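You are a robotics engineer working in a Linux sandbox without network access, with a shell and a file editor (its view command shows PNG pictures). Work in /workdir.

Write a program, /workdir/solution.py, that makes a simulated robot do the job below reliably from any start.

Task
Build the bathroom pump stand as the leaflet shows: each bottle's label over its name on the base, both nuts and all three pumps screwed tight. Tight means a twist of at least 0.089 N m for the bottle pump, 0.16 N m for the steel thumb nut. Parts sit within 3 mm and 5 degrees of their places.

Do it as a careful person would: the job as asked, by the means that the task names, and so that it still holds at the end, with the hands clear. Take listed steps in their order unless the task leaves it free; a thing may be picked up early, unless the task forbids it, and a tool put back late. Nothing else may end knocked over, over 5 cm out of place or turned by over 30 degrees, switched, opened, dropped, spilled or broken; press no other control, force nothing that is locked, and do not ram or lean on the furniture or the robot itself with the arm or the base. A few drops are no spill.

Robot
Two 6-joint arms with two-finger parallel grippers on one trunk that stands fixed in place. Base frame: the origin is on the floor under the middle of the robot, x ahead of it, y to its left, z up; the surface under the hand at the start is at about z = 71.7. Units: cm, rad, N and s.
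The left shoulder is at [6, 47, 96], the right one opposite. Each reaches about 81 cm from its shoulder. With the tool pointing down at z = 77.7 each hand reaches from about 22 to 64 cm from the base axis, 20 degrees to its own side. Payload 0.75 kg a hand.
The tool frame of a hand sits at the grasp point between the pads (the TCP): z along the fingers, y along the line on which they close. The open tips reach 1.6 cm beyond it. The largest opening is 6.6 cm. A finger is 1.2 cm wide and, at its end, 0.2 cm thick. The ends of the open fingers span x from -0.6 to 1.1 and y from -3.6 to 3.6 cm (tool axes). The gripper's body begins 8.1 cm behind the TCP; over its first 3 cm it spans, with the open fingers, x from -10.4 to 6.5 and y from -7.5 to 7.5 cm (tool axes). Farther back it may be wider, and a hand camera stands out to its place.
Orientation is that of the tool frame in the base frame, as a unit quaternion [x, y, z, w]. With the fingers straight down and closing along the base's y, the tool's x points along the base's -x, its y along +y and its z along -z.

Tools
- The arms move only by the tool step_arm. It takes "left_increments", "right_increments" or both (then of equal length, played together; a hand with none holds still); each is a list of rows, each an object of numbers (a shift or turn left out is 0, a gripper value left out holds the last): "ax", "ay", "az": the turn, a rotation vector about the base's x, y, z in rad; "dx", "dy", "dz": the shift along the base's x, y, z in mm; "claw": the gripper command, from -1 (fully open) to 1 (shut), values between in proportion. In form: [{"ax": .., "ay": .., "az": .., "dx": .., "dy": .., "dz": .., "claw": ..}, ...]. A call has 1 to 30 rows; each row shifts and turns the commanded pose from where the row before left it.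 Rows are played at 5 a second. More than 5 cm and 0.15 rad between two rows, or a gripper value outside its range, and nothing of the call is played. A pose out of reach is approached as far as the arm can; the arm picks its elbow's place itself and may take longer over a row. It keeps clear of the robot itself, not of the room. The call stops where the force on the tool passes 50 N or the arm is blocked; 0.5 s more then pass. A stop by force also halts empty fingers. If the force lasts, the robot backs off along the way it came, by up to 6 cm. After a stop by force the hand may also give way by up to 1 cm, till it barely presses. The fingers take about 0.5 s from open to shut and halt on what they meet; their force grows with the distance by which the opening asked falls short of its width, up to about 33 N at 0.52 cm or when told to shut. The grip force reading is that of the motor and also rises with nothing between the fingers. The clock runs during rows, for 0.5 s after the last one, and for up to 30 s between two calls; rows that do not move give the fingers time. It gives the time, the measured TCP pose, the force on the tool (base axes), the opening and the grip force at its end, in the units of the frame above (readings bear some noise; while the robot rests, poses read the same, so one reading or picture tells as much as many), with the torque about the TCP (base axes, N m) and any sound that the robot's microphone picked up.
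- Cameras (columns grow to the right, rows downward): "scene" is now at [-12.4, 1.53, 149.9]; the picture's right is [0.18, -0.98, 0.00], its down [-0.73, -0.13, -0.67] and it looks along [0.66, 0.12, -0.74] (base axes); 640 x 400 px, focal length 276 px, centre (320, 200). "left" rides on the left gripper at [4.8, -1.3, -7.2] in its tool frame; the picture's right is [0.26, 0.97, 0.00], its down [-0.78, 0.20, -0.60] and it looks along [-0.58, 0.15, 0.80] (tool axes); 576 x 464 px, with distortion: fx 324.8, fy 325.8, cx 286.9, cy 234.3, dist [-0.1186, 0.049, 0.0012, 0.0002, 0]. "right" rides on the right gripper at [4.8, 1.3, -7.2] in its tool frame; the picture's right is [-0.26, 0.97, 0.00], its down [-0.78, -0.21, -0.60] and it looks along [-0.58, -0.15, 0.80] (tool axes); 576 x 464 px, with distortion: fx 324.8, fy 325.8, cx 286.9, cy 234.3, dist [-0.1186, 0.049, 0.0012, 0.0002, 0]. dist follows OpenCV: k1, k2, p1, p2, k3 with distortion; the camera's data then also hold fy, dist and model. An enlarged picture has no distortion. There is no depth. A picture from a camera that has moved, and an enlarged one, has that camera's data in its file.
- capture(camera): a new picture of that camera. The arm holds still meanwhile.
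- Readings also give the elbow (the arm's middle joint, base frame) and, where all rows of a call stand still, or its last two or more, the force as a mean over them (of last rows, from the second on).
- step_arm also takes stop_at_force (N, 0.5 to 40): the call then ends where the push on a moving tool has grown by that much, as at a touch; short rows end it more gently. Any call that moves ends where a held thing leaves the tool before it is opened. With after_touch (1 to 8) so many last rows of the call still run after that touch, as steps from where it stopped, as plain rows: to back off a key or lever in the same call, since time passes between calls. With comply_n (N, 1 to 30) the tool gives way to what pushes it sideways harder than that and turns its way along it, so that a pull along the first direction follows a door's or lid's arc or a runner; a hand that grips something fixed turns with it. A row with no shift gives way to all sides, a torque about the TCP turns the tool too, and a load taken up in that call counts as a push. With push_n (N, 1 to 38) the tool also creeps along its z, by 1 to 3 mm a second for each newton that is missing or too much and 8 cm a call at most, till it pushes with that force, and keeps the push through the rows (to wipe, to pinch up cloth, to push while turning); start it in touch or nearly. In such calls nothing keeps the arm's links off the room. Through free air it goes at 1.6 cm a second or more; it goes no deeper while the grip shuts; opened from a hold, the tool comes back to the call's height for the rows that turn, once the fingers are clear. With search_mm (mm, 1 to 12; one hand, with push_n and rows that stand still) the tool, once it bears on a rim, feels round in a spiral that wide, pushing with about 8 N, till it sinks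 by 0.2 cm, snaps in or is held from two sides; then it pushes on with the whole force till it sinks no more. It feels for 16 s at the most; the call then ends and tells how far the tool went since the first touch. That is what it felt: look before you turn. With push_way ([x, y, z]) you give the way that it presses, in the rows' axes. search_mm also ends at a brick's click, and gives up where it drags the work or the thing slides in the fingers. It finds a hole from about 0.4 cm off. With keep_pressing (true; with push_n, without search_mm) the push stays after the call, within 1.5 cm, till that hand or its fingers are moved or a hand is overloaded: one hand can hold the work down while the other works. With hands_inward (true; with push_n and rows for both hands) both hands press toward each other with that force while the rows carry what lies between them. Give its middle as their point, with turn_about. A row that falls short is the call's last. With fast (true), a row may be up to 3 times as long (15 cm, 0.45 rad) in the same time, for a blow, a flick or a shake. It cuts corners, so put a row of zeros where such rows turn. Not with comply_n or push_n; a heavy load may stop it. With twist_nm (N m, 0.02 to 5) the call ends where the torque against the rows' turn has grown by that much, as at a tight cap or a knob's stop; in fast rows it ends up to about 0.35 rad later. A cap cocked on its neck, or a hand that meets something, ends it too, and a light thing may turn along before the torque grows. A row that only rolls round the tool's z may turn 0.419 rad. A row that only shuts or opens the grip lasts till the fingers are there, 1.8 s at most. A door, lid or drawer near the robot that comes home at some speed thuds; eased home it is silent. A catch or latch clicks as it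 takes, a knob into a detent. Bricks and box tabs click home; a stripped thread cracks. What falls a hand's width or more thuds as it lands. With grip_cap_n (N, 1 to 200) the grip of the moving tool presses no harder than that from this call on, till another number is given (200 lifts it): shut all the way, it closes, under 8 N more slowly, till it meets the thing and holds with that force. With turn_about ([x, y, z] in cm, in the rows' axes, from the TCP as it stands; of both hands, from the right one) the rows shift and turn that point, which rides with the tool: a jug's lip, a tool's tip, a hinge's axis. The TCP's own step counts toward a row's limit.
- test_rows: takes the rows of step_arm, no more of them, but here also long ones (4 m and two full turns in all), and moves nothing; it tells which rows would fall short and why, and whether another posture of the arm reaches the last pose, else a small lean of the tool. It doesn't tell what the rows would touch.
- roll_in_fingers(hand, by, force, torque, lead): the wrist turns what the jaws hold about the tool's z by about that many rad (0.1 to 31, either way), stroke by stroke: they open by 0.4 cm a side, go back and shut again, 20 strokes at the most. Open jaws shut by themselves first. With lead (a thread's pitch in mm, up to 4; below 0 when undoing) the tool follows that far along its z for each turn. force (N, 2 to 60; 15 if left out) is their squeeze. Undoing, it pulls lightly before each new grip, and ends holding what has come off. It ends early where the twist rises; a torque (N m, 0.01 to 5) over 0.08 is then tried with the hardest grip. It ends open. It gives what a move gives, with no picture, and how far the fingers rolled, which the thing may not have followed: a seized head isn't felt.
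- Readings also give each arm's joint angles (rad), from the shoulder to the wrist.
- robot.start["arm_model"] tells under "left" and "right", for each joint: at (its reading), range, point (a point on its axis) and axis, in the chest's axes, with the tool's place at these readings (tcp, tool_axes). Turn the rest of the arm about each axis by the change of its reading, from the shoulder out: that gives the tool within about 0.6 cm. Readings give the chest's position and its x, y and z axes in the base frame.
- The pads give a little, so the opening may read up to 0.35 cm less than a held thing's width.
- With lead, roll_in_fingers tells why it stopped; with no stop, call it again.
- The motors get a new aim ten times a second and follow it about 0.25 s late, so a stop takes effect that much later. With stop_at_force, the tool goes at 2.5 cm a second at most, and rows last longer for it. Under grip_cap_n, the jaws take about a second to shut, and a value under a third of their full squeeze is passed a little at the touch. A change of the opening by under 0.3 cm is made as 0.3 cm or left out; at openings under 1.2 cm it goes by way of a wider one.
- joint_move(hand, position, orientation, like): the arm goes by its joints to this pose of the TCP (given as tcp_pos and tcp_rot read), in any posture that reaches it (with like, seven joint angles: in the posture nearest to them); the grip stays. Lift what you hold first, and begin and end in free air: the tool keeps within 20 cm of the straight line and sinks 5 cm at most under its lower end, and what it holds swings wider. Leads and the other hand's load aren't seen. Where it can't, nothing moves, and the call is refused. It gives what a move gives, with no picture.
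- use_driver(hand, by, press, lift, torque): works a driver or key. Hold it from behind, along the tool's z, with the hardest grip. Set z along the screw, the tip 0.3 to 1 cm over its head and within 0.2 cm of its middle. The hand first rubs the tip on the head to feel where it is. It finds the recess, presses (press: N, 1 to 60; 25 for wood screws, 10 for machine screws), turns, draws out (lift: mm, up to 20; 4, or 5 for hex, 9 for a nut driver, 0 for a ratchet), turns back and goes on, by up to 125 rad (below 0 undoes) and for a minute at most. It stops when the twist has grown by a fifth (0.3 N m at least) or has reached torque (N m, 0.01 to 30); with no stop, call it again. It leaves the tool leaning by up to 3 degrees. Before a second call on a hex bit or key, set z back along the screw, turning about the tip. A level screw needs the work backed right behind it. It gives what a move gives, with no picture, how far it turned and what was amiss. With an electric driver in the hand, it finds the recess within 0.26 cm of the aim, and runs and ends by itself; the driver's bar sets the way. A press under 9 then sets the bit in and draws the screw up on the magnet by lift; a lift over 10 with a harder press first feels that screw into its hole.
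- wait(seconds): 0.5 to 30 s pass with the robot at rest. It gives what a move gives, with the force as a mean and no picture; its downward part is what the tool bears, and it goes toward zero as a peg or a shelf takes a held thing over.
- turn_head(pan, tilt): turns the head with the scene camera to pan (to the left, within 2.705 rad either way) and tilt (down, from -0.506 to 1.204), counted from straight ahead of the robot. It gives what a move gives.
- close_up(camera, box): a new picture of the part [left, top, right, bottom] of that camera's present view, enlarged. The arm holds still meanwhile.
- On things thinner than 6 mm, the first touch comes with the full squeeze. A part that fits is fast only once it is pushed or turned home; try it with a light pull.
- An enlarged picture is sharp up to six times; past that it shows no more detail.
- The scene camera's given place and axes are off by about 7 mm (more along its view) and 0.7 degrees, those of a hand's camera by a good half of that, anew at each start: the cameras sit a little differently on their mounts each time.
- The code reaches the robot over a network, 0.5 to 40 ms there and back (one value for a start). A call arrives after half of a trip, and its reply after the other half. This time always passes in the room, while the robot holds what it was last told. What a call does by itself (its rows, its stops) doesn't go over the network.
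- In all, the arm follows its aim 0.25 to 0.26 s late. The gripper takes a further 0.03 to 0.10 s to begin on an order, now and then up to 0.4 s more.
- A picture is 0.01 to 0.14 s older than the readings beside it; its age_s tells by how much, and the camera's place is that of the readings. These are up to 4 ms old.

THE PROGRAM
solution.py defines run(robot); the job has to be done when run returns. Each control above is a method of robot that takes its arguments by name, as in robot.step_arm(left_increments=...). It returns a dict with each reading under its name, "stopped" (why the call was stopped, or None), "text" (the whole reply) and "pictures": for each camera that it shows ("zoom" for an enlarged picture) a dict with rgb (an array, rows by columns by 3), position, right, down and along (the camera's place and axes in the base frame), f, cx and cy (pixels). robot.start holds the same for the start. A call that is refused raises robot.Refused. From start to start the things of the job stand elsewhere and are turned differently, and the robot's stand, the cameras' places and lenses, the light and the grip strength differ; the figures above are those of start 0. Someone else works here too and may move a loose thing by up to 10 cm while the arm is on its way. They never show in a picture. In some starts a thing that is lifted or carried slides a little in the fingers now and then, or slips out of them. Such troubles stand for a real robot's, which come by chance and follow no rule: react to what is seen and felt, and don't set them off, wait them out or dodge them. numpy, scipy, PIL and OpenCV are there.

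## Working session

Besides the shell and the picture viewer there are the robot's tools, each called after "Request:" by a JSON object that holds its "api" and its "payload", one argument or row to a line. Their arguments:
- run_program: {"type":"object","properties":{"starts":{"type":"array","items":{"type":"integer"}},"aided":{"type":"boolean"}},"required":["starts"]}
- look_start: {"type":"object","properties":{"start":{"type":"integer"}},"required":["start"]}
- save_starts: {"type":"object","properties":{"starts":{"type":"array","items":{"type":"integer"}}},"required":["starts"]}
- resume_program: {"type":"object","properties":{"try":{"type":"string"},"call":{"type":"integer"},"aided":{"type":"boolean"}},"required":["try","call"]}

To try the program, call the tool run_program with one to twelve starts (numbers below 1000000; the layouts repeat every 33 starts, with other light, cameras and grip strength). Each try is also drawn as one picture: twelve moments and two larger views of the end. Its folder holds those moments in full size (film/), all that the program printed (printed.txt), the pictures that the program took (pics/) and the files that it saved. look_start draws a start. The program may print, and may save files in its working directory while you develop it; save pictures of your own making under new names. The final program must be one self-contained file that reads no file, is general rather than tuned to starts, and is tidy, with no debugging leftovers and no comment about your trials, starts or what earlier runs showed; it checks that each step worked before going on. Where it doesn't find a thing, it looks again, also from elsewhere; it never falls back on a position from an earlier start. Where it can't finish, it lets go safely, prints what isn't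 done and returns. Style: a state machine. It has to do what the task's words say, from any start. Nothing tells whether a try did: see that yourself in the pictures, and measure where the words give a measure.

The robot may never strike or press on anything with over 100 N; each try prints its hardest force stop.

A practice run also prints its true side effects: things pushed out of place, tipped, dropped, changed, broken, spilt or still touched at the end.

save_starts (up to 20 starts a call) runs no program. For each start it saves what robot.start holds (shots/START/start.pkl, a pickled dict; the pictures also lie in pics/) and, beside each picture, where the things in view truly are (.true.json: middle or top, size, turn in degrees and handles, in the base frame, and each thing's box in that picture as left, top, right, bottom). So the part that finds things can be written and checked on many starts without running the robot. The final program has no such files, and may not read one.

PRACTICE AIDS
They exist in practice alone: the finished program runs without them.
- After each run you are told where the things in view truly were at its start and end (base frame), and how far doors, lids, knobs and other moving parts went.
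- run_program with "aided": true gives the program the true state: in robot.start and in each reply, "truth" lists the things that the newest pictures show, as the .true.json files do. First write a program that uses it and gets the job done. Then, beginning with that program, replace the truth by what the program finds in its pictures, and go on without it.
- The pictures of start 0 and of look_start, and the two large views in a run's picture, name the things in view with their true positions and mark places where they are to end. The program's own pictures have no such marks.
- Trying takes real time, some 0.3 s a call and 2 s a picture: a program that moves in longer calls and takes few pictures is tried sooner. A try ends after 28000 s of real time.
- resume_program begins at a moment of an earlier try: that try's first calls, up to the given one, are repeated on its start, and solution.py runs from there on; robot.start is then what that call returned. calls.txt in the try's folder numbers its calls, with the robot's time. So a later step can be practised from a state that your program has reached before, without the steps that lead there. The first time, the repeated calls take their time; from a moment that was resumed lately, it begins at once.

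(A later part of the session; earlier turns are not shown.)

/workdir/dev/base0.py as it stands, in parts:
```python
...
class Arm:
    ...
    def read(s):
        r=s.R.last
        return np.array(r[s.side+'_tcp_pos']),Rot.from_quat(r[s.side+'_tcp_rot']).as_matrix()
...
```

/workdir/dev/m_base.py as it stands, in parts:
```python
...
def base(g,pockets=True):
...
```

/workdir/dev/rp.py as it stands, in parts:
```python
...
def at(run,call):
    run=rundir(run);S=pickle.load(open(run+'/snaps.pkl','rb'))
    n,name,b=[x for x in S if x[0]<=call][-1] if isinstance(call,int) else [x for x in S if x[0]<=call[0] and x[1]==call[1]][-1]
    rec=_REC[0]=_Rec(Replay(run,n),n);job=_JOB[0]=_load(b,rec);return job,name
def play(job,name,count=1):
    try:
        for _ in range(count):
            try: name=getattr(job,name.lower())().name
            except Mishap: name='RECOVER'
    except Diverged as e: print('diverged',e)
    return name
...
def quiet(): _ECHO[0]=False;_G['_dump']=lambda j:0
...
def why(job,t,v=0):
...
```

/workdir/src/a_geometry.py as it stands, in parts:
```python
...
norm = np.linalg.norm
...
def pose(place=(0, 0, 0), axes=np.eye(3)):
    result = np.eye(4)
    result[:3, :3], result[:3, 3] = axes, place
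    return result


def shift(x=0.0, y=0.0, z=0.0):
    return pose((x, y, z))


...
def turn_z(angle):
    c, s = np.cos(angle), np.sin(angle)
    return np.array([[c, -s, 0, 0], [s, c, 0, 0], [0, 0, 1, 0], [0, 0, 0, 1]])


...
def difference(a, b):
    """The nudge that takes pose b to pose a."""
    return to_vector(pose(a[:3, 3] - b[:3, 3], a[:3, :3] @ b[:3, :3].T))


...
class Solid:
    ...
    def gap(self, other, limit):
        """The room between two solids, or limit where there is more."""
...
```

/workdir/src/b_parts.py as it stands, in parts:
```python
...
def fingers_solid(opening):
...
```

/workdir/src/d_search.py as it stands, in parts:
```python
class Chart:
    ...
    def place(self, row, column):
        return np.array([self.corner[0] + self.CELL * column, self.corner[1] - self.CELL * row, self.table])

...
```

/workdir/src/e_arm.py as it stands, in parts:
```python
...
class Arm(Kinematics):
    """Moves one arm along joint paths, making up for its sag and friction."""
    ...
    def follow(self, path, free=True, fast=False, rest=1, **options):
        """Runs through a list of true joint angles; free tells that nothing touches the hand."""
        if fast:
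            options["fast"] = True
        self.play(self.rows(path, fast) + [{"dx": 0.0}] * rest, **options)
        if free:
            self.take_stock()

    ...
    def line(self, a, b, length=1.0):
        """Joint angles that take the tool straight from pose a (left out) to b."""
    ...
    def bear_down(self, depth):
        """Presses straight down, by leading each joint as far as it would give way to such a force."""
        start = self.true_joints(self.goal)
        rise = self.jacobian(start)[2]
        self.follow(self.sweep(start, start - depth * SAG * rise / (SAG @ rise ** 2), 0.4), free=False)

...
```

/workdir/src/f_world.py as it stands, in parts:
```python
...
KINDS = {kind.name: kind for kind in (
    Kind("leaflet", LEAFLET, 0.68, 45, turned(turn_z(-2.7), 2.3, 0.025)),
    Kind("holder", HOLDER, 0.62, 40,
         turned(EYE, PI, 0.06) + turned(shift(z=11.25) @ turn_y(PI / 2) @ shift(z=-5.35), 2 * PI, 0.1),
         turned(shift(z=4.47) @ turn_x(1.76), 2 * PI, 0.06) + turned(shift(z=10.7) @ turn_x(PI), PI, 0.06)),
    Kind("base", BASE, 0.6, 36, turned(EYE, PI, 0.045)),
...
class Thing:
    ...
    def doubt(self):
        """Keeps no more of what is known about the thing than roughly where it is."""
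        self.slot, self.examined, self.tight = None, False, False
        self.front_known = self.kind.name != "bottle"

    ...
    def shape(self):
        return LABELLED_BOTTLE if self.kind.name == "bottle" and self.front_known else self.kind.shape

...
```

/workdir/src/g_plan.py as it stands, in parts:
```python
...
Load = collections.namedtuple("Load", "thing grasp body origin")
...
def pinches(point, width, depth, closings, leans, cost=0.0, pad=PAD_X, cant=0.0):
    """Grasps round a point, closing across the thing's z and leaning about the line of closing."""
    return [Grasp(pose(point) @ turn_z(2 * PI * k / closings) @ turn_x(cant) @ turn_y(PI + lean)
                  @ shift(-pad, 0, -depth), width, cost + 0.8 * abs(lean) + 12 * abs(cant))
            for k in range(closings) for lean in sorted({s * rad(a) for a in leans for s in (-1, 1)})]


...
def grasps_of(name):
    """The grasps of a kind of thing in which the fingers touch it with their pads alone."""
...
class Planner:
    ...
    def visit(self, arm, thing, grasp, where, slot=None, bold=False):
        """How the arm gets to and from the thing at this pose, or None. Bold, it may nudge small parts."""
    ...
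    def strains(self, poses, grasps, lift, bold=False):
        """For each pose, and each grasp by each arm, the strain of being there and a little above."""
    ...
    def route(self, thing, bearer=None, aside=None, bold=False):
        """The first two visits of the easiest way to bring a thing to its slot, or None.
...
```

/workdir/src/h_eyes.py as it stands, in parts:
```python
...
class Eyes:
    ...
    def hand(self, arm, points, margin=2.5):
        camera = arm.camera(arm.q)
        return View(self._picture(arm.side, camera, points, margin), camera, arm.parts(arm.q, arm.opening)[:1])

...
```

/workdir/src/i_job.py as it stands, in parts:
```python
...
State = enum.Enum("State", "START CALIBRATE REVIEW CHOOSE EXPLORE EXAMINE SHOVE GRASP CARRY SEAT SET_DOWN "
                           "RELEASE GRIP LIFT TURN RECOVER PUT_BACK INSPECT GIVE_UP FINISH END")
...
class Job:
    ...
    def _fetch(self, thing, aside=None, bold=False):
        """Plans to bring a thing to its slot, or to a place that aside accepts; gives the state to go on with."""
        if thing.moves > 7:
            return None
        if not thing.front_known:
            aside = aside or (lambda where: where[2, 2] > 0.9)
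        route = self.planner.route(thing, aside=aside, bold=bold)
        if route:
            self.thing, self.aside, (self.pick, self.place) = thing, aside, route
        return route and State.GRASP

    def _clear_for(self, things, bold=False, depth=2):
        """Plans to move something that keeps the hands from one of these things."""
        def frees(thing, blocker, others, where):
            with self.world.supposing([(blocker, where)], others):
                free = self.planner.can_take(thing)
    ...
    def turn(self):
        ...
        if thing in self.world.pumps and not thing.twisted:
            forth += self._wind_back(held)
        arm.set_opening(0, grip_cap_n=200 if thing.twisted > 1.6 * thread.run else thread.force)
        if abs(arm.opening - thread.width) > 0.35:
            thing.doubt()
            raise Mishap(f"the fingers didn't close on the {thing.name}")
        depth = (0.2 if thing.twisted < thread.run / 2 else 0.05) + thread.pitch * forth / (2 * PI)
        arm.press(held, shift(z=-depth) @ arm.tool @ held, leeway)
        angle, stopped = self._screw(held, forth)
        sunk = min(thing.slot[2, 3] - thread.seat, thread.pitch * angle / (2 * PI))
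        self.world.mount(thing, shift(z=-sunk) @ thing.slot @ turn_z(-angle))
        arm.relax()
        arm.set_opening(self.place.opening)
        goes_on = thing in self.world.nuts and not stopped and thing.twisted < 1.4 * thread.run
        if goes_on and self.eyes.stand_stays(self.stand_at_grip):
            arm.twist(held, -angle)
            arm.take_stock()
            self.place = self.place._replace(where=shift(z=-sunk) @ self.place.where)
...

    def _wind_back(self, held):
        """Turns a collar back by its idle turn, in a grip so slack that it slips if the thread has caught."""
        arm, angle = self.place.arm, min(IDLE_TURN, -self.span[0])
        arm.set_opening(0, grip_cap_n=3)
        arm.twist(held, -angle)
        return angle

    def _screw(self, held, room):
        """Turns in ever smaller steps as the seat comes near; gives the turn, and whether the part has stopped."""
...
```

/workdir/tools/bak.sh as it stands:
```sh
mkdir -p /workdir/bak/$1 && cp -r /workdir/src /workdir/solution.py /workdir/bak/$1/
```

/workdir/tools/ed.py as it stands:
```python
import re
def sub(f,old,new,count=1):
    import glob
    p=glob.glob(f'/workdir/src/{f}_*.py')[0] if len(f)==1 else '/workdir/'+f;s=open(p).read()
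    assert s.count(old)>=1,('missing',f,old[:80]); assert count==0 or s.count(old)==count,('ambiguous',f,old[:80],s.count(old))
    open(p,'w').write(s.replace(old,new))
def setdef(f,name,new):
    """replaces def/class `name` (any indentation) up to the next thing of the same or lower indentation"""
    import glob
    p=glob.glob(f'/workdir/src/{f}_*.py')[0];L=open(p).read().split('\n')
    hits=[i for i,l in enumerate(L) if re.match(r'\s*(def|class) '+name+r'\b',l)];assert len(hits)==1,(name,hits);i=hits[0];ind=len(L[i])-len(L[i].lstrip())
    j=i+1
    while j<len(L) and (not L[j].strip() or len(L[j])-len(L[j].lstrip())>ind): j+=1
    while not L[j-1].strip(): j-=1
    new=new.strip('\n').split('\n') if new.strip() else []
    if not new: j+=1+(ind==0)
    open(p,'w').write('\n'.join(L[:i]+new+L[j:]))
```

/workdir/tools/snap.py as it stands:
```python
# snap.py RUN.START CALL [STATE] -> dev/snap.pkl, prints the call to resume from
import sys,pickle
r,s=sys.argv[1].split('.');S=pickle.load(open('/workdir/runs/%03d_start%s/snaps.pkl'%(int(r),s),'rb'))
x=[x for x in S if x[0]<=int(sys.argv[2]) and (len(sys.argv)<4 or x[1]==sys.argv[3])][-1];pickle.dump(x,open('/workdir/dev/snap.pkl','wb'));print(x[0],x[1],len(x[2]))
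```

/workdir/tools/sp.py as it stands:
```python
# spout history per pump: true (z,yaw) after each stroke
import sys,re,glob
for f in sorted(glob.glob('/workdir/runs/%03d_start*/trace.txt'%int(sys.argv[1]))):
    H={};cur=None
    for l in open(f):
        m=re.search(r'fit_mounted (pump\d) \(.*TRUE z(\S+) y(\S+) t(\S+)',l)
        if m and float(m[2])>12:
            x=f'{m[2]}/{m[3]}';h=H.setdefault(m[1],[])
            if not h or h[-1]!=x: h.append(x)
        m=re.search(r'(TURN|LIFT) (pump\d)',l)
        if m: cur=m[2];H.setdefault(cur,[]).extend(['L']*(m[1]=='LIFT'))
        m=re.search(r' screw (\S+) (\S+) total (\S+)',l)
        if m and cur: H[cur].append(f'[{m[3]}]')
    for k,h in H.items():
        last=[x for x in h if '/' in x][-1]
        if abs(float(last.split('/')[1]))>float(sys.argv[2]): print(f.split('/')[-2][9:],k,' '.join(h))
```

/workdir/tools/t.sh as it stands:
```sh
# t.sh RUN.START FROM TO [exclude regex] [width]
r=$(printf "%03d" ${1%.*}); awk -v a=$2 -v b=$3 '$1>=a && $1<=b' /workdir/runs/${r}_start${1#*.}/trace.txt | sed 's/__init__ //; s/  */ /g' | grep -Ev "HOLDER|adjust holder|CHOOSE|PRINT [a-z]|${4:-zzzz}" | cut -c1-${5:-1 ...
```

```bash
cd /workdir && sh tools/t.sh 65.403 440 522 'fit<' | cut -c1-200 | tail -50; cat dev/rp.py
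```

```text
 474 518 twist 0.20 torque 0.16 z84.49 
 475 519 twist 0.20 torque 0.11 z84.49 
 476 519 twist 0.20 torque 0.15 z84.48 
 477 520 twist 0.20 torque 0.16 z84.48 
 478 521 twist 0.20 torque 0.17 z84.47 
 479 522 twist 0.20 torque 0.16 z84.47 
 480 522 twist 0.20 torque 0.19 z84.45 
 481 523 twist 0.20 torque 0.35 z84.45 
 482 524 twist 0.07 torque 0.46 z84.46 
 482 524 screw 3.67 True total 37.9 tight True idle 0.113 
 487 527 see_stand (38.67,9.29,71.94 y106.3 t0.0) ERR[-0.03 0.59 0.04] y106 t0 drift[0.03 0.06 0. ] -0.00 
 487 527 fit_mounted nut0 (-11.55,-0.00,12.49 y-9.8 t0.8) TRUE z12.6 y-102 t0 
 487 527 REVIEW nut0
 493 527 find leaflet(79,17) holder(63,-21) base(39,9) nut1(46,0) pump0(44,-23) pump1(48,-31) pump2(70,-20) 
 493 527 find leaflet(79,17) holder(63,-21) base(39,9) nut1(46,0) pump0(44,-23) pump1(48,-31) pump2(70,-20) 
 493 527 route nut1 None 
 493 527 blockers nut1: [] 
 493 527 route nut1 bold None cpu6
 493 527 blockers nut1: [] 
 494 538 REVIEW -
 500 538 find leaflet(79,17) holder(63,-21) base(39,9) nut1? pump0(44,-23) pump1(48,-31) pump2(70,-20) 
 501 538 fit_mounted nut1 None TRUE z12.6 y-102 t0 
 501 538 find leaflet(79,17) holder(63,-21) base(39,9) nut1? pump0(44,-23) pump1(48,-31) pump2(70,-20) 
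 501 538 EXPLORE nut1
 503 544 find leaflet(79,17) holder(63,-21) base(39,9) nut1(46,1) pump0(44,-23) pump1(48,-31) pump2(70,-20) 
 503 544 EXAMINE nut1
 507 549 find leaflet(79,17) holder(63,-21) base(39,9) nut1(46,0) pump0(44,-23) pump1(48,-31) pump2(70,-20) 
 507 549 find leaflet(79,17) holder(63,-21) base(39,9) nut1(46,0) pump0(44,-23) pump1(48,-31) pump2(70,-20) 
 507 549 examine nut1 (46.37,0.39,73.24 y-23.0 t179.9) ERR[-0.03 0.59 -0.06] y-101 t180 w0.00 frontTrue 
 507 549 route nut1 None 
 507 549 blockers nut1: [] 
 507 549 route nut1 bold None cpu5
 507 549 blockers nut1: [] 
 508 558 REVIEW -
 514 558 find leaflet(79,17) holder(63,-21) base(39,9) nut1? pump0(44,-23) pump1(48,-31) pump2(70,-20) 
 515 558 fit_mounted nut1 None TRUE z12.6 y-102 t0 
 515 558 find leaflet(79,17) holder(63,-21) base(39,9) nut1? pump0(44,-23) pump1(48,-31) pump2(70,-20) 
 515 558 EXPLORE nut1
 517 564 find leaflet(79,17) holder(63,-21) base(39,9) nut1(46,1) pump0(44,-23) pump1(48,-31) pump2(70,-20) 
 517 564 EXAMINE nut1
 521 570 find leaflet(79,17) holder(63,-21) base(39,9) nut1(46,0) pump0(44,-23) pump1(48,-31) pump2(70,-20) 
 521 570 find leaflet(79,17) holder(63,-21) base(39,9) nut1(46,0) pump0(44,-23) pump1(48,-31) pump2(70,-20) 
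 521 570 examine nut1 (46.38,0.40,73.24 y-34.7 t179.9) ERR[-0.01 0.6 -0.06] y-101 t180 w0.00 frontTrue 
 521 570 route nut1 None 
 521 570 blockers nut1: [] 
 521 570 route nut1 bold None cpu5
 521 570 blockers nut1: [] 
 521 570 GIVE_UP -
 521 570 FINISH -
 522 580 PRINT Not done: the nut isn't in place; the pump isn't in place; the pump isn't in place; the pump isn't in place
# offline replay helpers: job,name=at('028_start0',call); play(job,name,nstates)
exec(open('/workdir/dev/lib.py').read())
exec(compile(open('/workdir/dev/trace.py').read(),'/workdir/dev/trace.py','exec'))
_ECHO[0]=True
def rundir(r): return glob.glob(f'/workdir/runs/{r}')[0] if '_start' in r else '/workdir/runs/%03d_start%s'%(int(r.split('.')[0]),r.split('.')[1])
def picture(run,n,name):
    return cv2.imread(f'{run}/pics/{n:03d}_{name}.png')[...,::-1].copy()
class Diverged(BaseException): pass
class Replay:
    class Refused(Exception): pass
    def __init__(s,run,n):
        s.run=run;s.start,L=pickle.load(open(run+'/log.pkl','rb'));s.all=L;s.L=[x for x in L if x[0]>n or (x[0]==n and isinstance(x[3],str))]
        s.picno={};k=0
        for x in L:
            if not isinstance(x[3],str) and x[3]['pictures']: k+=1;s.picno[x[0]]=k
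    def reply(s,n):
        r=dict(next(x[3] for x in s.all if x[0]==n and not isinstance(x[3],str)));r['pictures']={k:dict(p,rgb=picture(s.run,PICNO(s,n),k)) for k,p in r['pictures'].items()};return r
    def __getattr__(s,name):
        def f(**kw):
            if not s.L or s.L[0][1]!=name: raise Diverged(name)
            n,_,k,r=s.L.pop(0)
            if isinstance(r,str): raise s.Refused(r)
            return s.reply(n)
        return f
def PICNO(s,n): return sorted({int(os.path.basename(f).split('_')[0]) for f in glob.glob(s.run+'/pics/*.png')}|{0})[s.picno[n]]
def at(run,call):
    run=rundir(run);S=pickle.load(open(run+'/snaps.pkl','rb'))
    n,name,b=[x for x in S if x[0]<=call][-1] if isinstance(call,int) else [x for x in S if x[0]<=call[0] and x[1]==call[1]][-1]
    rec=_REC[0]=_Rec(Replay(run,n),n);job=_JOB[0]=_load(b,rec);return job,name
def play(job,name,count=1):
    try:
        for _ in range(count):
            try: name=getattr(job,name.lower())().name
            except Mishap: name='RECOVER'
    except Diverged as e: print('diverged',e)
    return name
FITS=[]
_hook(Fit,'__init__',lambda r,m,f,shape,guess,views,spread,reach=.5,others=(),*a,**k: FITS.append((f,shape,guess,views,others)))
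def showfit(k,s=1,g=.7):
    f,shape,guess,views,others=FITS[k];ims=[]
    for v in views:
        im=gam(cv2.resize(np.clip(v.rgb[...,::-1],0,255).astype(np.uint8),None,fx=s,fy=s,interpolation=cv2.INTER_CUBIC),g);draw(v,shape,guess,im,s,(255,255,0),others);ims.append(draw(v,shape,f.pose,im,s,(255,0,255),others))
    return ims
def quiet(): _ECHO[0]=False;_G['_dump']=lambda j:0
Thing.caught=False;Thing.unexplored=1.0
def why(job,t,v=0):
    P,W=job.planner,job.world;G=grasps_of(t.kind.name);hands=list(itertools.product(P.arms,G));c=P.strains([t.pose],G,.8)[0];names={id(x.solid):x.name for x in W.things};names[id(W.deck)]='deck';names[id(W.rest)]='rest';C=collections.Counter();best=(-9,)
    for k in np.flatnonzero(np.isfinite(c)):
        A,g=hands[k];T=t.pose@g.tool;q=A.inverse(T);op=g.width+.8;fl=min(W.table,t.solid.low[2])
        r=min([(p.gap(o,2)-m,n,names[id(o)]) for p,m,n in zip(A.parts(q,op),(0,.6,.8),'fpa') for o in W.solids()]+[(p.low[2]-m-fl,n,'table') for p,m,n in zip(A.parts(q,op),(0,.6,.8),'fpa')])
        if r[0]<TIGHT: k=r[1]+':'+r[2];best=max(best,(round(float(r[0]),2),)+r[1:])
        elif not P.way_out(A,T,op,W.solids(),fl): k='empty'
        elif not P.visit(A,t,g,t.pose): k='loaded'
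        else: k='ok'
        C[k]+=1
        if v: print(A.side,g.width,g.tool[:3,3],T[:3,2],T[:3,0],k,round(r[0],2))
    return dict(C),best
Planner.mishaps=[]
```

```bash
cd /workdir && cat > dev/r_403.py <<'EOF'
exec(open('/workdir/dev/rp.py').read())
job,name=at('65.403',(521,'CHOOSE'));quiet()
W,P=job.world,job.planner
t=W.nuts[1];print(t.pose.round(2),why(job,t))
G=grasps_of('nut');hands=list(itertools.product(P.arms,G));c=P.strains([t.pose],G,.8)[0]
for k in np.flatnonzero(np.isfinite(c)):
    A,g=hands[k]
    if P.visit(A,t,g,t.pose): print(A.side,(t.pose@g.tool)[:3,2].round(2),round(c[k],1),end='; ')
EOF
python3 dev/r_403.py
```

```text
[[ 1.   -0.    0.   46.38]
 [-0.   -1.   -0.    0.4 ]
 [ 0.    0.   -1.   73.24]
 [ 0.    0.    0.    1.  ]] ({'p:shampoo bottle': 3, 'p:plate': 6, 'p:conditioner bottle': 2, 'p:base': 1}, (-1.16, 'p', 'plate'))
```

```bash
cd /workdir && cat >> dev/r_403.py <<'EOF'
print()
body=KINDS['nut'].shape.solid
print(body.low,body.high)
for z,w,dep in ((0.6,2.4,1.2),(0.7,2.4,1.3),(0.25,1.2,1.3)):
  for lean in (110,125,140,150,160,180):
    G=[g._replace(mounts=False) for g in pinches((0,0,z),w,dep,24,(lean,))]
    G=[g for g in G if fingers_solid(round(g.width + 0.5, 1)).at(g.tool).gap(body, 0.3) > 0.12]
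    if not G: print(z,w,lean,'none');continue
    hands=list(itertools.product(P.arms,G));c=P.strains([t.pose],G,.8,True)[0]
    ok=[(hands[k][0].side,(t.pose@hands[k][1].tool)[:3,2].round(2)) for k in np.flatnonzero(np.isfinite(c)) if P.visit(hands[k][0],t,hands[k][1],t.pose,bold=True)]
    print(z,w,lean,np.isfinite(c).sum(),ok)
EOF
python3 dev/r_403.py; grep -n "NUT" src/b_parts.py
```

```text
[[ 1.   -0.    0.   46.38]
 [-0.   -1.   -0.    0.4 ]
 [ 0.    0.   -1.   73.24]
 [ 0.    0.    0.    1.  ]] ({'p:shampoo bottle': 3, 'p:plate': 6, 'p:conditioner bottle': 2, 'p:base': 1}, (-1.16, 'p', 'plate'))

[-1.2 -1.2  0. ] [1.2 1.2 1.4]
0.6 2.4 110 0 []
0.6 2.4 125 0 []
0.6 2.4 140 28 []
0.6 2.4 150 32 []
0.6 2.4 160 31 []
0.6 2.4 180 0 []
0.7 2.4 110 0 []
0.7 2.4 125 0 []
0.7 2.4 140 28 []
0.7 2.4 150 32 []
0.7 2.4 160 31 []
0.7 2.4 180 0 []
0.25 1.2 110 none
0.25 1.2 125 none
0.25 1.2 140 none
0.25 1.2 150 none
0.25 1.2 160 none
0.25 1.2 180 none
11:NUT_RADIUS, NUT_BOSS, NUT_TOP = 1.2, 0.5, 1.4
82:    shape.cylinder(0, 0, NUT_BOSS, NUT_TOP, NUT_RADIUS, 24)
83:    shape.cylinder(0, 0, 0, NUT_BOSS, 0.88)
84:    for z, radius, count in ((NUT_TOP, NUT_RADIUS, 32), (NUT_TOP, 0.34, 16), (NUT_BOSS, NUT_RADIUS, 24),
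87:    shape.rod((0, 0, NUT_BOSS), (0, 0, NUT_TOP), NUT_RADIUS, 3)
147:BASE, BOTTLE, PLATE, NUT = base_shape(), bottle_shape(), plate_shape(), nut_shape()
```

```bash
cd /workdir && sh tools/t.sh 65.399 1000 1130 'fit<|steer|set_op|twist|find|press' | cut -c1-200 | grep -E "route|examine|GRASP|block"
```

```text
1041 1111 route pump2 r w3.0 t31 o2.2 c0.2 @33,-45 -> r w3.0 t30 o2.2 c0.4 @34,-15 cpu6
1041 1111 GRASP pump2
1064 1149 examine pump2 (33.56,-14.96,73.94 y60.1 t89.8) ERR[-0.11 0.06 -0.06] y150 t90 w0.00 frontTrue 
1064 1149 route pump2 r w3.0 t17 o2.2 c0.1 @34,-15 -> r w3.0 t21 o1.4 c0.5 @34,-15 cpu5
1064 1149 GRASP pump2
1088 1179 examine pump2 (33.03,-14.39,74.02 y58.5 t90.3) ERR[-0.26 -0.05 0.08] y148 t90 w0.00 frontTrue 
1088 1179 route pump2 r w3.0 t17 o2.2 c0.1 @33,-14 -> r w3.0 t21 o1.4 c0.5 @34,-15 cpu6
1088 1179 GRASP pump2
1111 1208 examine pump2 (33.57,-14.50,73.95 y58.7 t89.8) ERR[-0.2 0.04 -0.04] y148 t90 w0.00 frontTrue 
1111 1208 route pump2 r w3.0 t31 o2.2 c0.2 @34,-14 -> r w3.0 t30 o2.2 c0.4 @34,-15 cpu5
1111 1208 GRASP pump2
```

```bash
cd /workdir && python3 - <<'EOF'
exec(open('/workdir/tools/ed.py').read())
sub('i','''        route = self.planner.route(thing, aside=aside, bold=bold)
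        if route:
            self.thing, self.aside, (self.pick, self.place) = thing, aside, route
        return route and State.GRASP
''','''        route = self.planner.route(thing, aside=aside, bold=bold)
        if not route:
            return None
        futile = route[1].slot is None and norm(difference(route[1].where, thing.pose) * (1, 1, 1, 8, 8, 8)) < 3
        if futile and thing.moves and not (bold or aside):
            return None
        self.thing, self.aside, (self.pick, self.place) = thing, aside, route
        return State.GRASP
''')
sub('i','''        angle, stopped = self._screw(held, forth)
        sunk =''','''        loose = thing in self.world.nuts and not thing.twisted
        if loose and PREVENT:
            arm.bear_down(0.2)
        angle, stopped = self._screw(held, forth)
        if loose and (arm.tool @ held)[2, 3] > self.place.where[2, 3] + 0.45:
            return self._set_on_anew(angle)
        sunk =''')
sub('i','''    def _wind_back(self, held):''','''    def _set_on_anew(self, angle):
        """Keeps hold of a nut that has risen off its stud with the hand."""
        thing, slot = self.thing, self.thing.slot @ turn_z(-angle)
        self.pick = self.place = self.place._replace(slot=slot, where=self.world.base.pose @ slot)
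        self.place.arm.load = Load(thing, self.place.grasp, self.world.body(thing), self.place.where)
        thing.doubt()
        return State.SEAT

    def _wind_back(self, held):''')
EOF
cat > dev/r_399.py <<'EOF'
exec(open('/workdir/dev/rp.py').read())
for c in (1064,1088,1111):
    job,name=at('65.399',(c,'CHOOSE'));print(play(job,name,1))
EOF
python3 dev/r_399.py 2>&1 | cut -c1-200; cat tools/build.py; cat dev/stop2.py
```

```text
1064      0 CHOOSE pump2
1064      0  route pump2 r w3.0 t17 o2.2 c0.1 @34,-15 -> r w3.0 t21 o1.4 c0.5 @34,-15 cpu5
1064      0  blockers pump2: [] 
1064      0  route pump2 bold l w3.0 t26 o0.8 c3.1 @34,-15 -> l w3.0 t75 o1.4 c2.0 slot-6 
GRASP
1088      0 CHOOSE pump2
1088      0  route pump2 r w3.0 t17 o2.2 c0.1 @33,-14 -> r w3.0 t21 o1.4 c0.5 @34,-15 cpu6
1088      0  blockers pump2: [] 
1088      0  route pump2 bold l w3.0 t26 o0.8 c2.8 @33,-14 -> l w3.0 t75 o1.4 c2.0 slot-6 
GRASP
1111      0 CHOOSE pump2
1111      0  route pump2 r w3.0 t31 o2.2 c0.2 @34,-14 -> r w3.0 t30 o2.2 c0.4 @34,-15 cpu5
1111      0  blockers pump2: [] 
1111      0  route pump2 bold l w3.0 t27 o0.8 c3.1 @34,-14 -> l w3.0 t75 o1.4 c2.0 slot-6 
GRASP
# usage: build.py [extra files...] [name=pickle ...] [-upto X]
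import sys,glob,base64,zlib
src=sorted(glob.glob('/workdir/src/*.py'));args=sys.argv[1:]
if '-upto' in args:
    i=args.index('-upto');src=[f for f in src if f.split('/')[-1][0]<=args[i+1]];del args[i:i+2]
out=''.join(open(f).read() for f in src)
for a in args:
    if '=' in a:
        n,f=a.split('=');out+=f'\n{n}={base64.b64encode(zlib.compress(open(f,"rb").read()))!r}\n'
    else: out+=open(a).read()
open('/workdir/solution.py','w').write(out);compile(out,'solution.py','exec');print(len(out.splitlines()),'lines')

def STOP(job,name,rec): return name=='REVIEW'
```

```bash
cd /workdir; printf '\nPREVENT=False\n' > dev/pv.py; python3 tools/snap.py 65.403 296 TURN; python3 tools/build.py SNAP=dev/snap.pkl dev/pv.py dev/stop2.py dev/trace.py
```

```text
296 TURN 158684
3258 lines
```

Request:
{"api": "resume_program", "payload": {
  "try": "065_start403",
  "call": 296,
  "aided": true
}}

```text
start 403: the program ran to its end; ended at 445 s after 113 calls; force stops 0; side effects: none; picture: runs/066_start403/film.png
truly, at the start (base frame, cm): pump stand base middle [38.7, 8.8, 78.8], turned 106.0 degrees; square shampoo bottle middle [58.1, 47.9, 78.6], turned 130.0 degrees; square conditioner bottle middle [35.1, 27.6, 78.6], turned 65.0 degrees; square body wash bottle middle [44.5, 28.7, 78.6], turned 31.0 degrees; collar plate middle [57.7, 8.6, 73.8], turned -90.0 degrees; bottle pump middle [67.5, -22.4, 73.4], turned 145.0 degrees; bottle pump middle [41.7, -21.8, 73.4], turned 60.0 degrees; bottle pump middle [50.0, -32.3, 73.3], turned -91.0 degrees; steel thumb nut middle [50.3, -1.4, 72.6], turned -82.0 degrees; steel thumb nut middle [32.0, -15.8, 72.6], turned -101.0 degrees; wooden plate rest middle [57.7, 8.6, 72.7], turned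 -90.0 degrees; wooden pump holder middle [62.6, -21.8, 77.3], turned -107.0 degrees
truly, at the end (base frame, cm): pump stand base middle [38.7, 8.8, 78.8], turned 106.0 degrees; square shampoo bottle middle [40.5, 2.8, 79.4], turned 106.0 degrees; square conditioner bottle middle [38.8, 8.8, 79.4], turned 106.0 degrees; square body wash bottle middle [37.1, 14.8, 79.4], turned 106.0 degrees; collar plate middle [38.8, 8.7, 84.2], turned -74.0 degrees; bottle pump middle [67.5, -22.4, 73.4], turned 145.0 degrees; bottle pump middle [41.7, -21.8, 73.4], turned 60.0 degrees; bottle pump middle [50.0, -32.3, 73.3], turned -91.0 degrees; steel thumb nut middle [41.9, -2.2, 85.2], turned -75.0 degrees; steel thumb nut middle [32.0, -15.8, 72.6], turned -101.0 degrees; wooden plate rest middle [57.7, 8.6, 72.7], turned -91.0 degrees; wooden pump holder middle [62.6, -21.8, 77.3], turned -107.0 degrees; pump stand leaflet middle [79.8, 15.7, 85.2], turned -81.0 degrees
calls 409 clock 445 cpu 2 mishaps 0 HALT
```

```bash
cd /workdir; sh tools/t.sh 66.403 296 420 'fit<' | cut -c1-200 | head -70; grep -n PREVENT src/*.py
```

```text
 296 329 TURN nut1
 297 330 set_opening right 0.0 -> 2.37 grip32.9 
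 298 331 press miss d[0.02 -0.00 0.30|0.1 0.1 -0.1] F[-3.2, -3.8, 3.0] 
 299 333 twist 1.20 torque 0.17 z85.13 
 300 334 twist 1.20 torque 0.12 z85.09 
 301 335 twist 1.20 torque 0.13 z85.09 
 302 336 twist 1.20 torque 0.13 z85.06 
 303 337 twist 0.90 torque 0.14 z85.01 
 303 337 screw 5.70 False total 5.7 tight False idle 0.110 
 307 342 twist -5.70 torque -0.08 z84.74 
 310 345 steer 3 steps, miss d[-0.06 -0.03 0.01|-0.4 0.8 0.5] 
 310 345 TURN nut1
 311 346 set_opening right 0.0 -> 2.37 grip32.7 
 312 347 press miss d[0.01 -0.01 0.30|-0.0 -0.0 -0.0] F[1.8, 2.9, 4.9] 
 313 348 twist 1.20 torque 0.10 z85.04 
 314 350 twist 1.20 torque 0.12 z85.02 
 315 351 twist 1.20 torque 0.13 z85.01 
 316 352 twist 1.20 torque 0.11 z84.96 
 317 353 twist 0.90 torque 0.15 z84.94 
 317 353 screw 5.70 False total 11.4 tight False idle 0.110 
 321 358 twist -5.70 torque -0.09 z84.69 
 324 361 steer 3 steps, miss d[0.08 -0.02 0.25|-0.0 0.8 0.6] 
 324 361 TURN nut1
 325 362 set_opening right 0.0 -> 2.37 grip33.3 
 326 363 press miss d[0.03 -0.00 0.31|0.0 0.0 -0.1] F[-7.8, -8.8, 3.6] 
 327 364 twist 1.20 torque 0.12 z85.16 
 328 365 twist 1.20 torque 0.16 z85.13 
 329 366 twist 1.20 torque 0.12 z85.11 
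 330 367 twist 1.20 torque 0.14 z85.11 
 331 369 twist 0.90 torque 0.10 z85.08 
 331 369 screw 5.70 False total 17.1 tight False idle 0.110 
 335 374 twist -5.70 torque -0.13 z84.99 
 336 374 steer 1 steps, miss d[-0.08 -0.05 -0.10|-0.5 1.3 1.1] 
 336 374 TURN nut1
 337 375 set_opening right 0.0 -> 2.37 grip33.1 
 338 376 press miss d[-0.02 -0.00 0.14|-0.1 0.0 0.0] F[-12.7, -17.0, -6.2] 
 339 377 twist 1.20 torque 0.12 z84.81 
 340 379 twist 1.20 torque 0.15 z84.72 
 341 380 twist 1.20 torque 0.13 z84.78 
 342 381 twist 1.20 torque 0.12 z84.68 
 343 382 twist 0.90 torque 0.10 z84.66 
 343 382 screw 5.70 False total 22.8 tight False idle 0.110 
 347 387 twist -5.70 torque -0.09 z84.72 
 350 390 steer 3 steps, miss d[-0.09 0.01 -0.12|-0.4 1.9 1.5] 
 350 390 TURN nut1
 351 391 set_opening right 0.0 -> 2.37 grip32.7 
 352 392 press miss d[0.00 0.00 0.14|0.0 0.0 0.0] F[-1.9, -2.8, 0.2] 
 353 393 twist 1.20 torque 0.15 z84.75 
 354 394 twist 1.20 torque 0.12 z84.63 
 355 395 twist 1.20 torque 0.15 z84.62 
 356 396 twist 1.20 torque 0.15 z84.59 
 357 398 twist 0.90 torque 0.12 z84.58 
 357 398 screw 5.70 False total 28.5 tight False idle 0.110 
 361 403 twist -5.70 torque -0.13 z84.76 
 364 406 steer 3 steps, miss d[-0.05 -0.13 0.18|-1.5 0.9 0.4] 
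 364 406 TURN nut1
 365 407 set_opening right 0.0 -> 2.34 grip33.0 
 366 408 press miss d[0.01 0.01 0.16|0.0 -0.0 0.0] F[-11.7, -15.3, 1.0] 
 367 409 twist 1.20 torque 0.09 z84.80 
 368 410 twist 1.20 torque 0.13 z84.81 
 369 411 twist 1.20 torque 0.14 z84.78 
 370 412 twist 1.20 torque 0.11 z84.75 
 371 413 twist 0.70 torque 0.16 z84.75 
 372 414 twist 0.20 torque 0.15 z84.74 
 372 414 screw 5.70 False total 34.2 tight False idle 0.110 
 376 419 twist -5.70 torque -0.10 z84.73 
 379 422 steer 3 steps, miss d[0.11 0.18 0.16|-0.3 0.8 0.5] 
 379 422 TURN nut1
 380 423 set_opening right 0.0 -> 2.34 grip32.7 
 381 424 press miss d[-0.01 0.00 0.14|-0.0 0.0 0.0] F[-2.8, -3.2, 0.8] 
src/i_job.py:476:        if loose and PREVENT:
```

```bash
cd /workdir && python3 - <<'EOF'
exec(open('/workdir/tools/ed.py').read())
sub('i','if loose and PREVENT:','if loose:')
EOF
cat > dev/pv.py <<'EOF'

_bd=Arm.bear_down;_once=[1]
def _bear(self,depth):
    if _once and depth<.3:
        _once.pop(); self.follow(self.line(self.tool,shift(.3,.25,.9)@self.tool),free=False)
    else: _bd(self,depth)
Arm.bear_down=_bear
EOF
python3 tools/snap.py 65.403 296 TURN; python3 tools/build.py SNAP=dev/snap.pkl dev/pv.py dev/stop2.py dev/trace.py
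```

```text
296 TURN 158684
3263 lines
```

Request:
{"api": "resume_program", "payload": {
  "try": "065_start403",
  "call": 296,
  "aided": true
}}

```text
start 403: the program ran to its end; ended at 481 s after 151 calls; force stops 0; side effects: none; picture: runs/067_start403/film.png
truly, at the start (base frame, cm): pump stand base middle [38.7, 8.8, 78.8], turned 106.0 degrees; square shampoo bottle middle [58.1, 47.9, 78.6], turned 130.0 degrees; square conditioner bottle middle [35.1, 27.6, 78.6], turned 65.0 degrees; square body wash bottle middle [44.5, 28.7, 78.6], turned 31.0 degrees; collar plate middle [57.7, 8.6, 73.8], turned -90.0 degrees; bottle pump middle [67.5, -22.4, 73.4], turned 145.0 degrees; bottle pump middle [41.7, -21.8, 73.4], turned 60.0 degrees; bottle pump middle [50.0, -32.3, 73.3], turned -91.0 degrees; steel thumb nut middle [50.3, -1.4, 72.6], turned -82.0 degrees; steel thumb nut middle [32.0, -15.8, 72.6], turned -101.0 degrees; wooden plate rest middle [57.7, 8.6, 72.7], turned -90.0 degrees; wooden pump holder middle [62.6, -21.8, 77.3], turned -107.0 degrees
truly, at the end (base frame, cm): pump stand base middle [38.7, 8.7, 78.8], turned 106.0 degrees; square shampoo bottle middle [40.4, 2.7, 79.4], turned 105.0 degrees; square conditioner bottle middle [38.7, 8.7, 79.4], turned 106.0 degrees; square body wash bottle middle [37.1, 14.7, 79.4], turned 106.0 degrees; collar plate middle [38.6, 8.6, 84.2], turned -75.0 degrees; bottle pump middle [67.5, -22.4, 73.4], turned 145.0 degrees; bottle pump middle [41.7, -21.8, 73.4], turned 60.0 degrees; bottle pump middle [50.0, -32.3, 73.3], turned -91.0 degrees; steel thumb nut middle [41.8, -2.4, 85.2], turned -23.0 degrees; steel thumb nut middle [32.0, -15.8, 72.6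], turned -101.0 degrees; wooden plate rest middle [57.7, 8.6, 72.7], turned -91.0 degrees; wooden pump holder middle [62.6, -21.8, 77.3], turned -107.0 degrees; pump stand leaflet middle [79.8, 15.7, 85.2], turned -81.0 degrees
calls 447 clock 481 cpu 4 mishaps 0 HALT
```

```bash
cd /workdir && sh tools/t.sh 67.403 296 480 'fit<|twist' | cut -c1-200 | head -60
```

```text
 296 329 TURN nut1
 297 330 set_opening right 0.0 -> 2.37 grip32.9 
 298 331 press miss d[0.03 0.01 0.30|0.1 0.0 -0.1] F[-3.1, -3.7, 3.0] 
 304 338 screw 5.70 False total 5.7 tight False idle 0.110 
 304 338 SEAT nut1
 306 338 see_stand (38.74,9.41,71.94 y106.8 t0.0) ERR[-0.06 0.61 0.04] y106 t0 drift[0.06 0.14 0. ] 0.06 
 308 340 see_load (42.10,-1.33,85.89 y65.0 t1.3) ERR[0.19 0.65 0.09] y-16 t1 open2.37 
 310 340 see_stand (38.75,9.40,71.94 y106.8 t0.0) ERR[-0.05 0.6 0.04] y106 t0 drift[0.06 0.13 0.01] 0.08 
 315 345 steer 5 steps, miss d[0.08 0.02 0.02|0.4 -1.1 0.1] 
 316 346 press miss d[-0.06 0.05 0.21|0.1 -0.5 0.2] F[-10.8, -12.1, 2.3] 
 316 346 lower to -0.10 at 0.11 
 316 346 RELEASE nut1
 321 350 see_stand (38.74,9.38,71.94 y106.7 t0.0) ERR[0.04 0.68 0.04] y106 t0 drift[0.08 0.14 0.01] 0.09 
 321 350 fit_mounted nut1 (-11.55,0.02,13.14 y-41.6 t0.4) TRUE z13.2 y-122 t0 
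 321 350 GRIP nut1
 321 350 stroke nut1 r w2.4 t0 o1.4 c0.0 slot-12 [-0. 5.8] for [6.28] 
 324 354 see_stand (38.79,9.38,71.94 y106.7 t0.0) ERR[0.09 0.68 0.04] y106 t0 drift[0.13 0.13 0. ] -0.01 
 324 354 fit_mounted nut1 (-11.52,0.02,13.15 y-41.6 t0.2) TRUE z13.2 y-122 t0 
 333 362 steer 1 steps, miss d[-0.10 -0.07 0.16|0.1 0.2 -0.2] 
 335 364 steer 1 steps, miss d[0.01 0.07 -0.10|0.1 0.0 -0.2] 
 335 364 TURN nut1
 336 365 set_opening right 0.0 -> 2.37 grip33.0 
 337 366 press miss d[0.01 -0.01 0.30|-0.0 -0.1 0.1] F[1.8, 2.9, 5.5] 
 343 373 screw 5.80 False total 5.8 tight False idle 0.110 
 350 381 steer 3 steps, miss d[0.03 -0.01 -0.09|-0.3 -0.3 0.4] 
 350 381 TURN nut1
 351 382 set_opening right 0.0 -> 2.37 grip32.6 
 352 383 press miss d[0.02 0.00 0.30|-0.1 0.0 -0.0] F[-2.7, -3.2, 3.5] 
 358 390 screw 5.80 False total 11.6 tight False idle 0.110 
 363 396 steer 1 steps, miss d[-0.06 -0.00 0.11|-0.6 -0.2 0.9] 
 363 396 TURN nut1
 364 397 set_opening right 0.0 -> 2.34 grip33.1 
 365 398 press miss d[0.01 0.00 0.33|-0.0 -0.1 0.0] F[-3.9, -4.5, 5.4] 
 370 404 screw 5.80 False total 17.4 tight False idle 0.110 
 376 411 steer 2 steps, miss d[-0.03 -0.05 0.04|-1.0 -0.3 1.4] 
 376 411 TURN nut1
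 377 412 set_opening right 0.0 -> 2.34 grip33.2 
 378 413 press miss d[0.01 0.01 0.17|-0.0 0.0 0.1] F[-7.4, -9.2, -0.4] 
 384 419 screw 5.80 False total 23.2 tight False idle 0.110 
 390 427 steer 2 steps, miss d[-0.02 -0.00 0.08|-0.5 -0.0 1.5] 
 390 427 TURN nut1
 391 428 set_opening right 0.0 -> 2.34 grip32.7 
 392 428 press miss d[-0.01 -0.00 0.15|-0.0 0.0 0.0] F[-2.1, -2.0, 4.0] 
 398 435 screw 5.80 False total 29.0 tight False idle 0.110 
 405 443 steer 3 steps, miss d[0.08 0.06 0.01|-0.9 -0.6 0.2] 
 405 443 TURN nut1
 406 444 set_opening right 0.0 -> 2.34 grip33.1 
 407 445 press miss d[-0.01 -0.01 0.15|0.0 0.0 -0.0] F[8.5, 12.5, 1.3] 
 417 454 screw 5.80 False total 34.8 tight False idle 0.110 
 423 462 steer 2 steps, miss d[-0.07 -0.04 0.11|-1.6 -0.5 0.4] 
 423 462 TURN nut1
 424 463 set_opening right 0.0 -> 2.34 grip33.4 
 425 464 press miss d[0.01 -0.00 0.15|-0.1 0.0 -0.0] F[-3.1, -4.7, 4.7] 
 442 477 screw 3.07 True total 37.9 tight True idle 0.110 
 447 481 see_stand (38.67,9.29,71.94 y106.2 t0.0) ERR[-0.03 0.59 0.04] y106 t0 drift[0.1 0.1 0.01] 0.12 
 447 481 fit_mounted nut1 (-11.53,0.01,12.64 y-51.4 t0.6) TRUE z12.6 y-129 t0 
 447 481 HALT
```

```bash
cd /workdir; sh tools/bak.sh t; python3 tools/sp.py 65 4; grep -E "stroke pump2|screw|fit_mounted pump2|TURN pump2|twist -0" runs/065_start396/trace.txt | awk '$1>560' | grep -A16 "stroke pump2" | cut -c1-150 | grep -v "twist -0.10" | head -40
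```

```text
396 pump2 13.7/0 [5.3] 13.4/64 [10.5] 13.0/126 [13.0] 12.9/-17
405 pump2 13.7/-120 L 13.7/2 [4.2] 13.5/128 [7.2] 13.3/-44 [10.3] 13.1/139 [12.6] 13.0/5
 887    960  stroke pump2 r w3.0 t0 o1.4 c0.0 slot6 [-0.8  5. ] for [6.28] 
 891    966  fit_mounted pump2 (6.22,0.07,13.72 y-0.7 t1.2) TRUE z13.7 y0 t0 
 903    978 TURN pump2
 905    981  twist -0.28 torque -0.16 z85.25 
 912    989  screw 5.28 False total 5.3 tight False idle 0.137 
 917    992  fit_mounted pump2 (6.19,0.02,13.37 y64.7 t1.4) TRUE z13.4 y64 t0 
 917    992  stroke pump2 l w3.0 t0 o1.4 c0.0 slot6 [-0.6  5.2] for [6.28] 
 921   1001  fit_mounted pump2 (6.20,-0.03,13.53 y63.3 t0.9) TRUE z13.4 y64 t0 
 925   1007 TURN pump2
 932   1015  screw 5.20 False total 10.5 tight False idle 0.120 
 937   1018  fit_mounted pump2 (6.31,0.05,13.16 y127.0 t1.4) TRUE z13.0 y126 t0 
 937   1018  stroke pump2 l w3.0 t0 o1.4 c0.0 slot6 [-2.6  3.1] for [6.28] 
 940   1022  fit_mounted pump2 (6.20,0.00,12.87 y127.3 t1.5) TRUE z13.0 y126 t0 
 946   1031 TURN pump2
 963   1044  screw 2.54 True total 13.0 tight True idle 0.120 
 968   1047  fit_mounted pump2 (6.20,0.01,12.92 y-16.8 t0.9) TRUE z12.9 y-17 t0 
1103   1202  twist -0.28 torque -0.19 z85.49 
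1109   1209  screw 4.28 False total 4.3 tight False idle 0.118 
1126   1227  screw 3.00 False total 7.3 tight False idle 0.118 
1141   1244  screw 3.10 False total 10.4 tight False idle 0.118 
1168   1269  screw 2.41 True total 12.8 tight True idle 0.118 
1211   1309  fit_mounted pump2 (6.21,-0.01,12.92 y-16.3 t1.0) TRUE z12.9 y-17 t0 
```

```bash
cd /workdir && python3 tools/tq.py 65 | awk '{if ($NF<20 || $5!="T") print}'; sh tools/t.sh 65.407 385 412 'fit<' | cut -c1-150; sh tools/t.sh 65.405 475 530 'fit<' | cut -c1-150
```

```text
405 490 nut1 10.9 F grip33.0 i0.10 base0 slipnan | 7 -1 3 14 10 14 12 15 12
407 403 nut1 38.1 T grip33.1 i0.09 base-1 slipnan | 1 4 9 14 26 27 25 15 12
 385 456 twist 0.20 torque 0.06 z85.68 
 386 456 twist 0.20 torque 0.05 z85.66 
 387 457 twist 0.20 torque 0.10 z85.66 
 388 458 twist 0.20 torque 0.08 z85.68 
 389 459 twist 0.20 torque 0.08 z85.67 
 390 459 twist 0.20 torque 0.05 z85.65 
 391 460 twist 0.20 torque 0.12 z85.65 
 392 461 twist 0.20 torque 0.08 z85.62 
 393 462 twist 0.20 torque 0.08 z85.62 
 394 462 twist 0.20 torque 0.16 z85.62 
 395 463 twist 0.20 torque 0.10 z85.61 
 396 464 twist 0.20 torque 0.13 z85.60 
 397 464 twist 0.20 torque 0.18 z85.60 
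 398 465 twist 0.07 torque 0.23 z85.60 
 399 466 twist 0.07 torque 0.35 z85.61 
 400 467 twist 0.07 torque 0.36 z85.60 
 401 468 twist 0.07 torque 0.34 z85.59 
 402 468 twist 0.07 torque 0.24 z85.57 
 403 469 twist 0.07 torque 0.21 z85.57 
 403 469 screw 4.49 True total 38.1 tight True idle 0.091 
 408 472 see_stand (32.81,-3.01,72.92 y129.1 t0.0) ERR[-0.39 0.29 -0.08] y129 t0 drift[-0.06 0.1 -0. ] -0.00 
 408 472 fit_mounted nut1 (-11.67,0.09,12.53 y-22.4 t0.7) TRUE z12.5 y-41 t0 
 408 472 REVIEW nut1
 475 520 twist -5.70 torque -0.12 z84.18 
 478 523 steer 3 steps, miss d[-0.04 -0.01 -0.03|-0.2 0.3 0.4] 
 478 523 TURN nut1
 479 524 set_opening left 0.0 -> 2.36 grip33.0 
 480 525 press miss d[-0.00 -0.01 0.28|-0.0 0.0 0.0] F[-2.2, 3.3, 5.2] 
 481 526 twist 1.20 torque 0.25 z84.31 
 482 527 twist 0.07 torque 0.17 z84.30 
 483 528 twist 1.20 torque 0.09 z84.27 
 484 529 twist 1.20 torque 0.13 z84.27 
 485 530 twist 1.20 torque 0.24 z84.26 
 486 531 twist 0.07 torque 0.20 z84.26 
 487 532 twist 0.07 torque 0.24 z84.26 
 488 532 twist 0.07 torque 0.22 z84.25 
 489 533 twist 0.07 torque 0.25 z84.24 
 490 534 twist 0.07 torque 0.22 z84.24 
 490 534 screw 5.22 True total 10.9 tight False idle 0.096 
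 495 537 see_stand (37.62,6.88,71.23 y-79.3 t0.0) ERR[-0.68 0.38 -0.07] y-80 t0 drift[ 0.17 -0. 0.01] -0.04 
 495 537 fit_mounted nut1 (-11.56,0.05,13.06 y94.3 t0.1) TRUE z13.0 y158 t0 
 495 537 GRIP nut1
 495 537 stroke nut1 l w2.4 t0 o1.4 c0.0 slot-12 [-0. 5.7] for [6.28] 
 498 542 see_stand (37.57,6.81,71.22 y-79.4 t0.0) ERR[-0.73 0.31 -0.08] y-80 t0 drift[ 0.13 -0.08 -0. ] -0.02 
 498 542 fit_mounted nut1 (-11.56,0.03,13.04 y94.3 t0.4) TRUE z13.0 y158 t0 
 499 544 steer 1 steps, miss d[0.10 -0.07 0.21|-0.5 -0.3 0.1] 
 501 546 steer 1 steps, miss d[0.01 -0.08 -0.03|-0.1 0.1 0.0] 
 501 546 TURN nut1
 502 547 set_opening left 0.0 -> 2.39 grip32.7 
 503 548 press miss d[0.01 0.00 0.29|0.0 -0.0 -0.0] F[-4.3, 4.7, 7.4] 
 504 549 twist 1.20 torque 0.18 z84.21 
 505 550 twist 0.07 torque 0.11 z84.21 
 506 551 twist 1.20 torque 0.20 z84.19 
 507 552 twist 0.07 torque 0.14 z84.18 
 508 553 twist 1.20 torque 0.11 z84.17 
 509 554 twist 1.20 torque 0.20 z84.17 
 510 555 twist 0.07 torque 0.15 z84.17 
 511 556 twist 0.69 torque 0.20 z84.15 
 511 556 screw 5.70 False total 16.6 tight False idle 0.096 
 515 561 twist -5.70 torque -0.12 z84.19 
 516 562 steer 1 steps, miss d[0.06 -0.06 0.03|-0.2 0.3 1.6] 
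 516 562 TURN nut1
 517 563 set_opening left 0.0 -> 2.36 grip32.7 
 518 564 press miss d[0.01 -0.01 0.26|-0.0 -0.0 -0.0] F[-3.0, 2.5, 6.4] 
 519 565 twist 1.20 torque 0.21 z84.18 
 520 566 twist 0.07 torque 0.14 z84.18 
 521 567 twist 1.20 torque 0.05 z84.17 
 522 568 twist 1.20 torque 0.08 z84.14 
 523 569 twist 1.20 torque 0.16 z84.16 
 524 570 twist 0.83 torque 0.26 z84.13 
 524 570 screw 5.70 False total 22.3 tight False idle 0.096 
 528 576 twist -5.70 torque -0.15 z84.14 
 530 578 steer 2 steps, miss d[0.00 0.10 0.04|0.1 0.7 0.1] 
 530 578 TURN nut1
```

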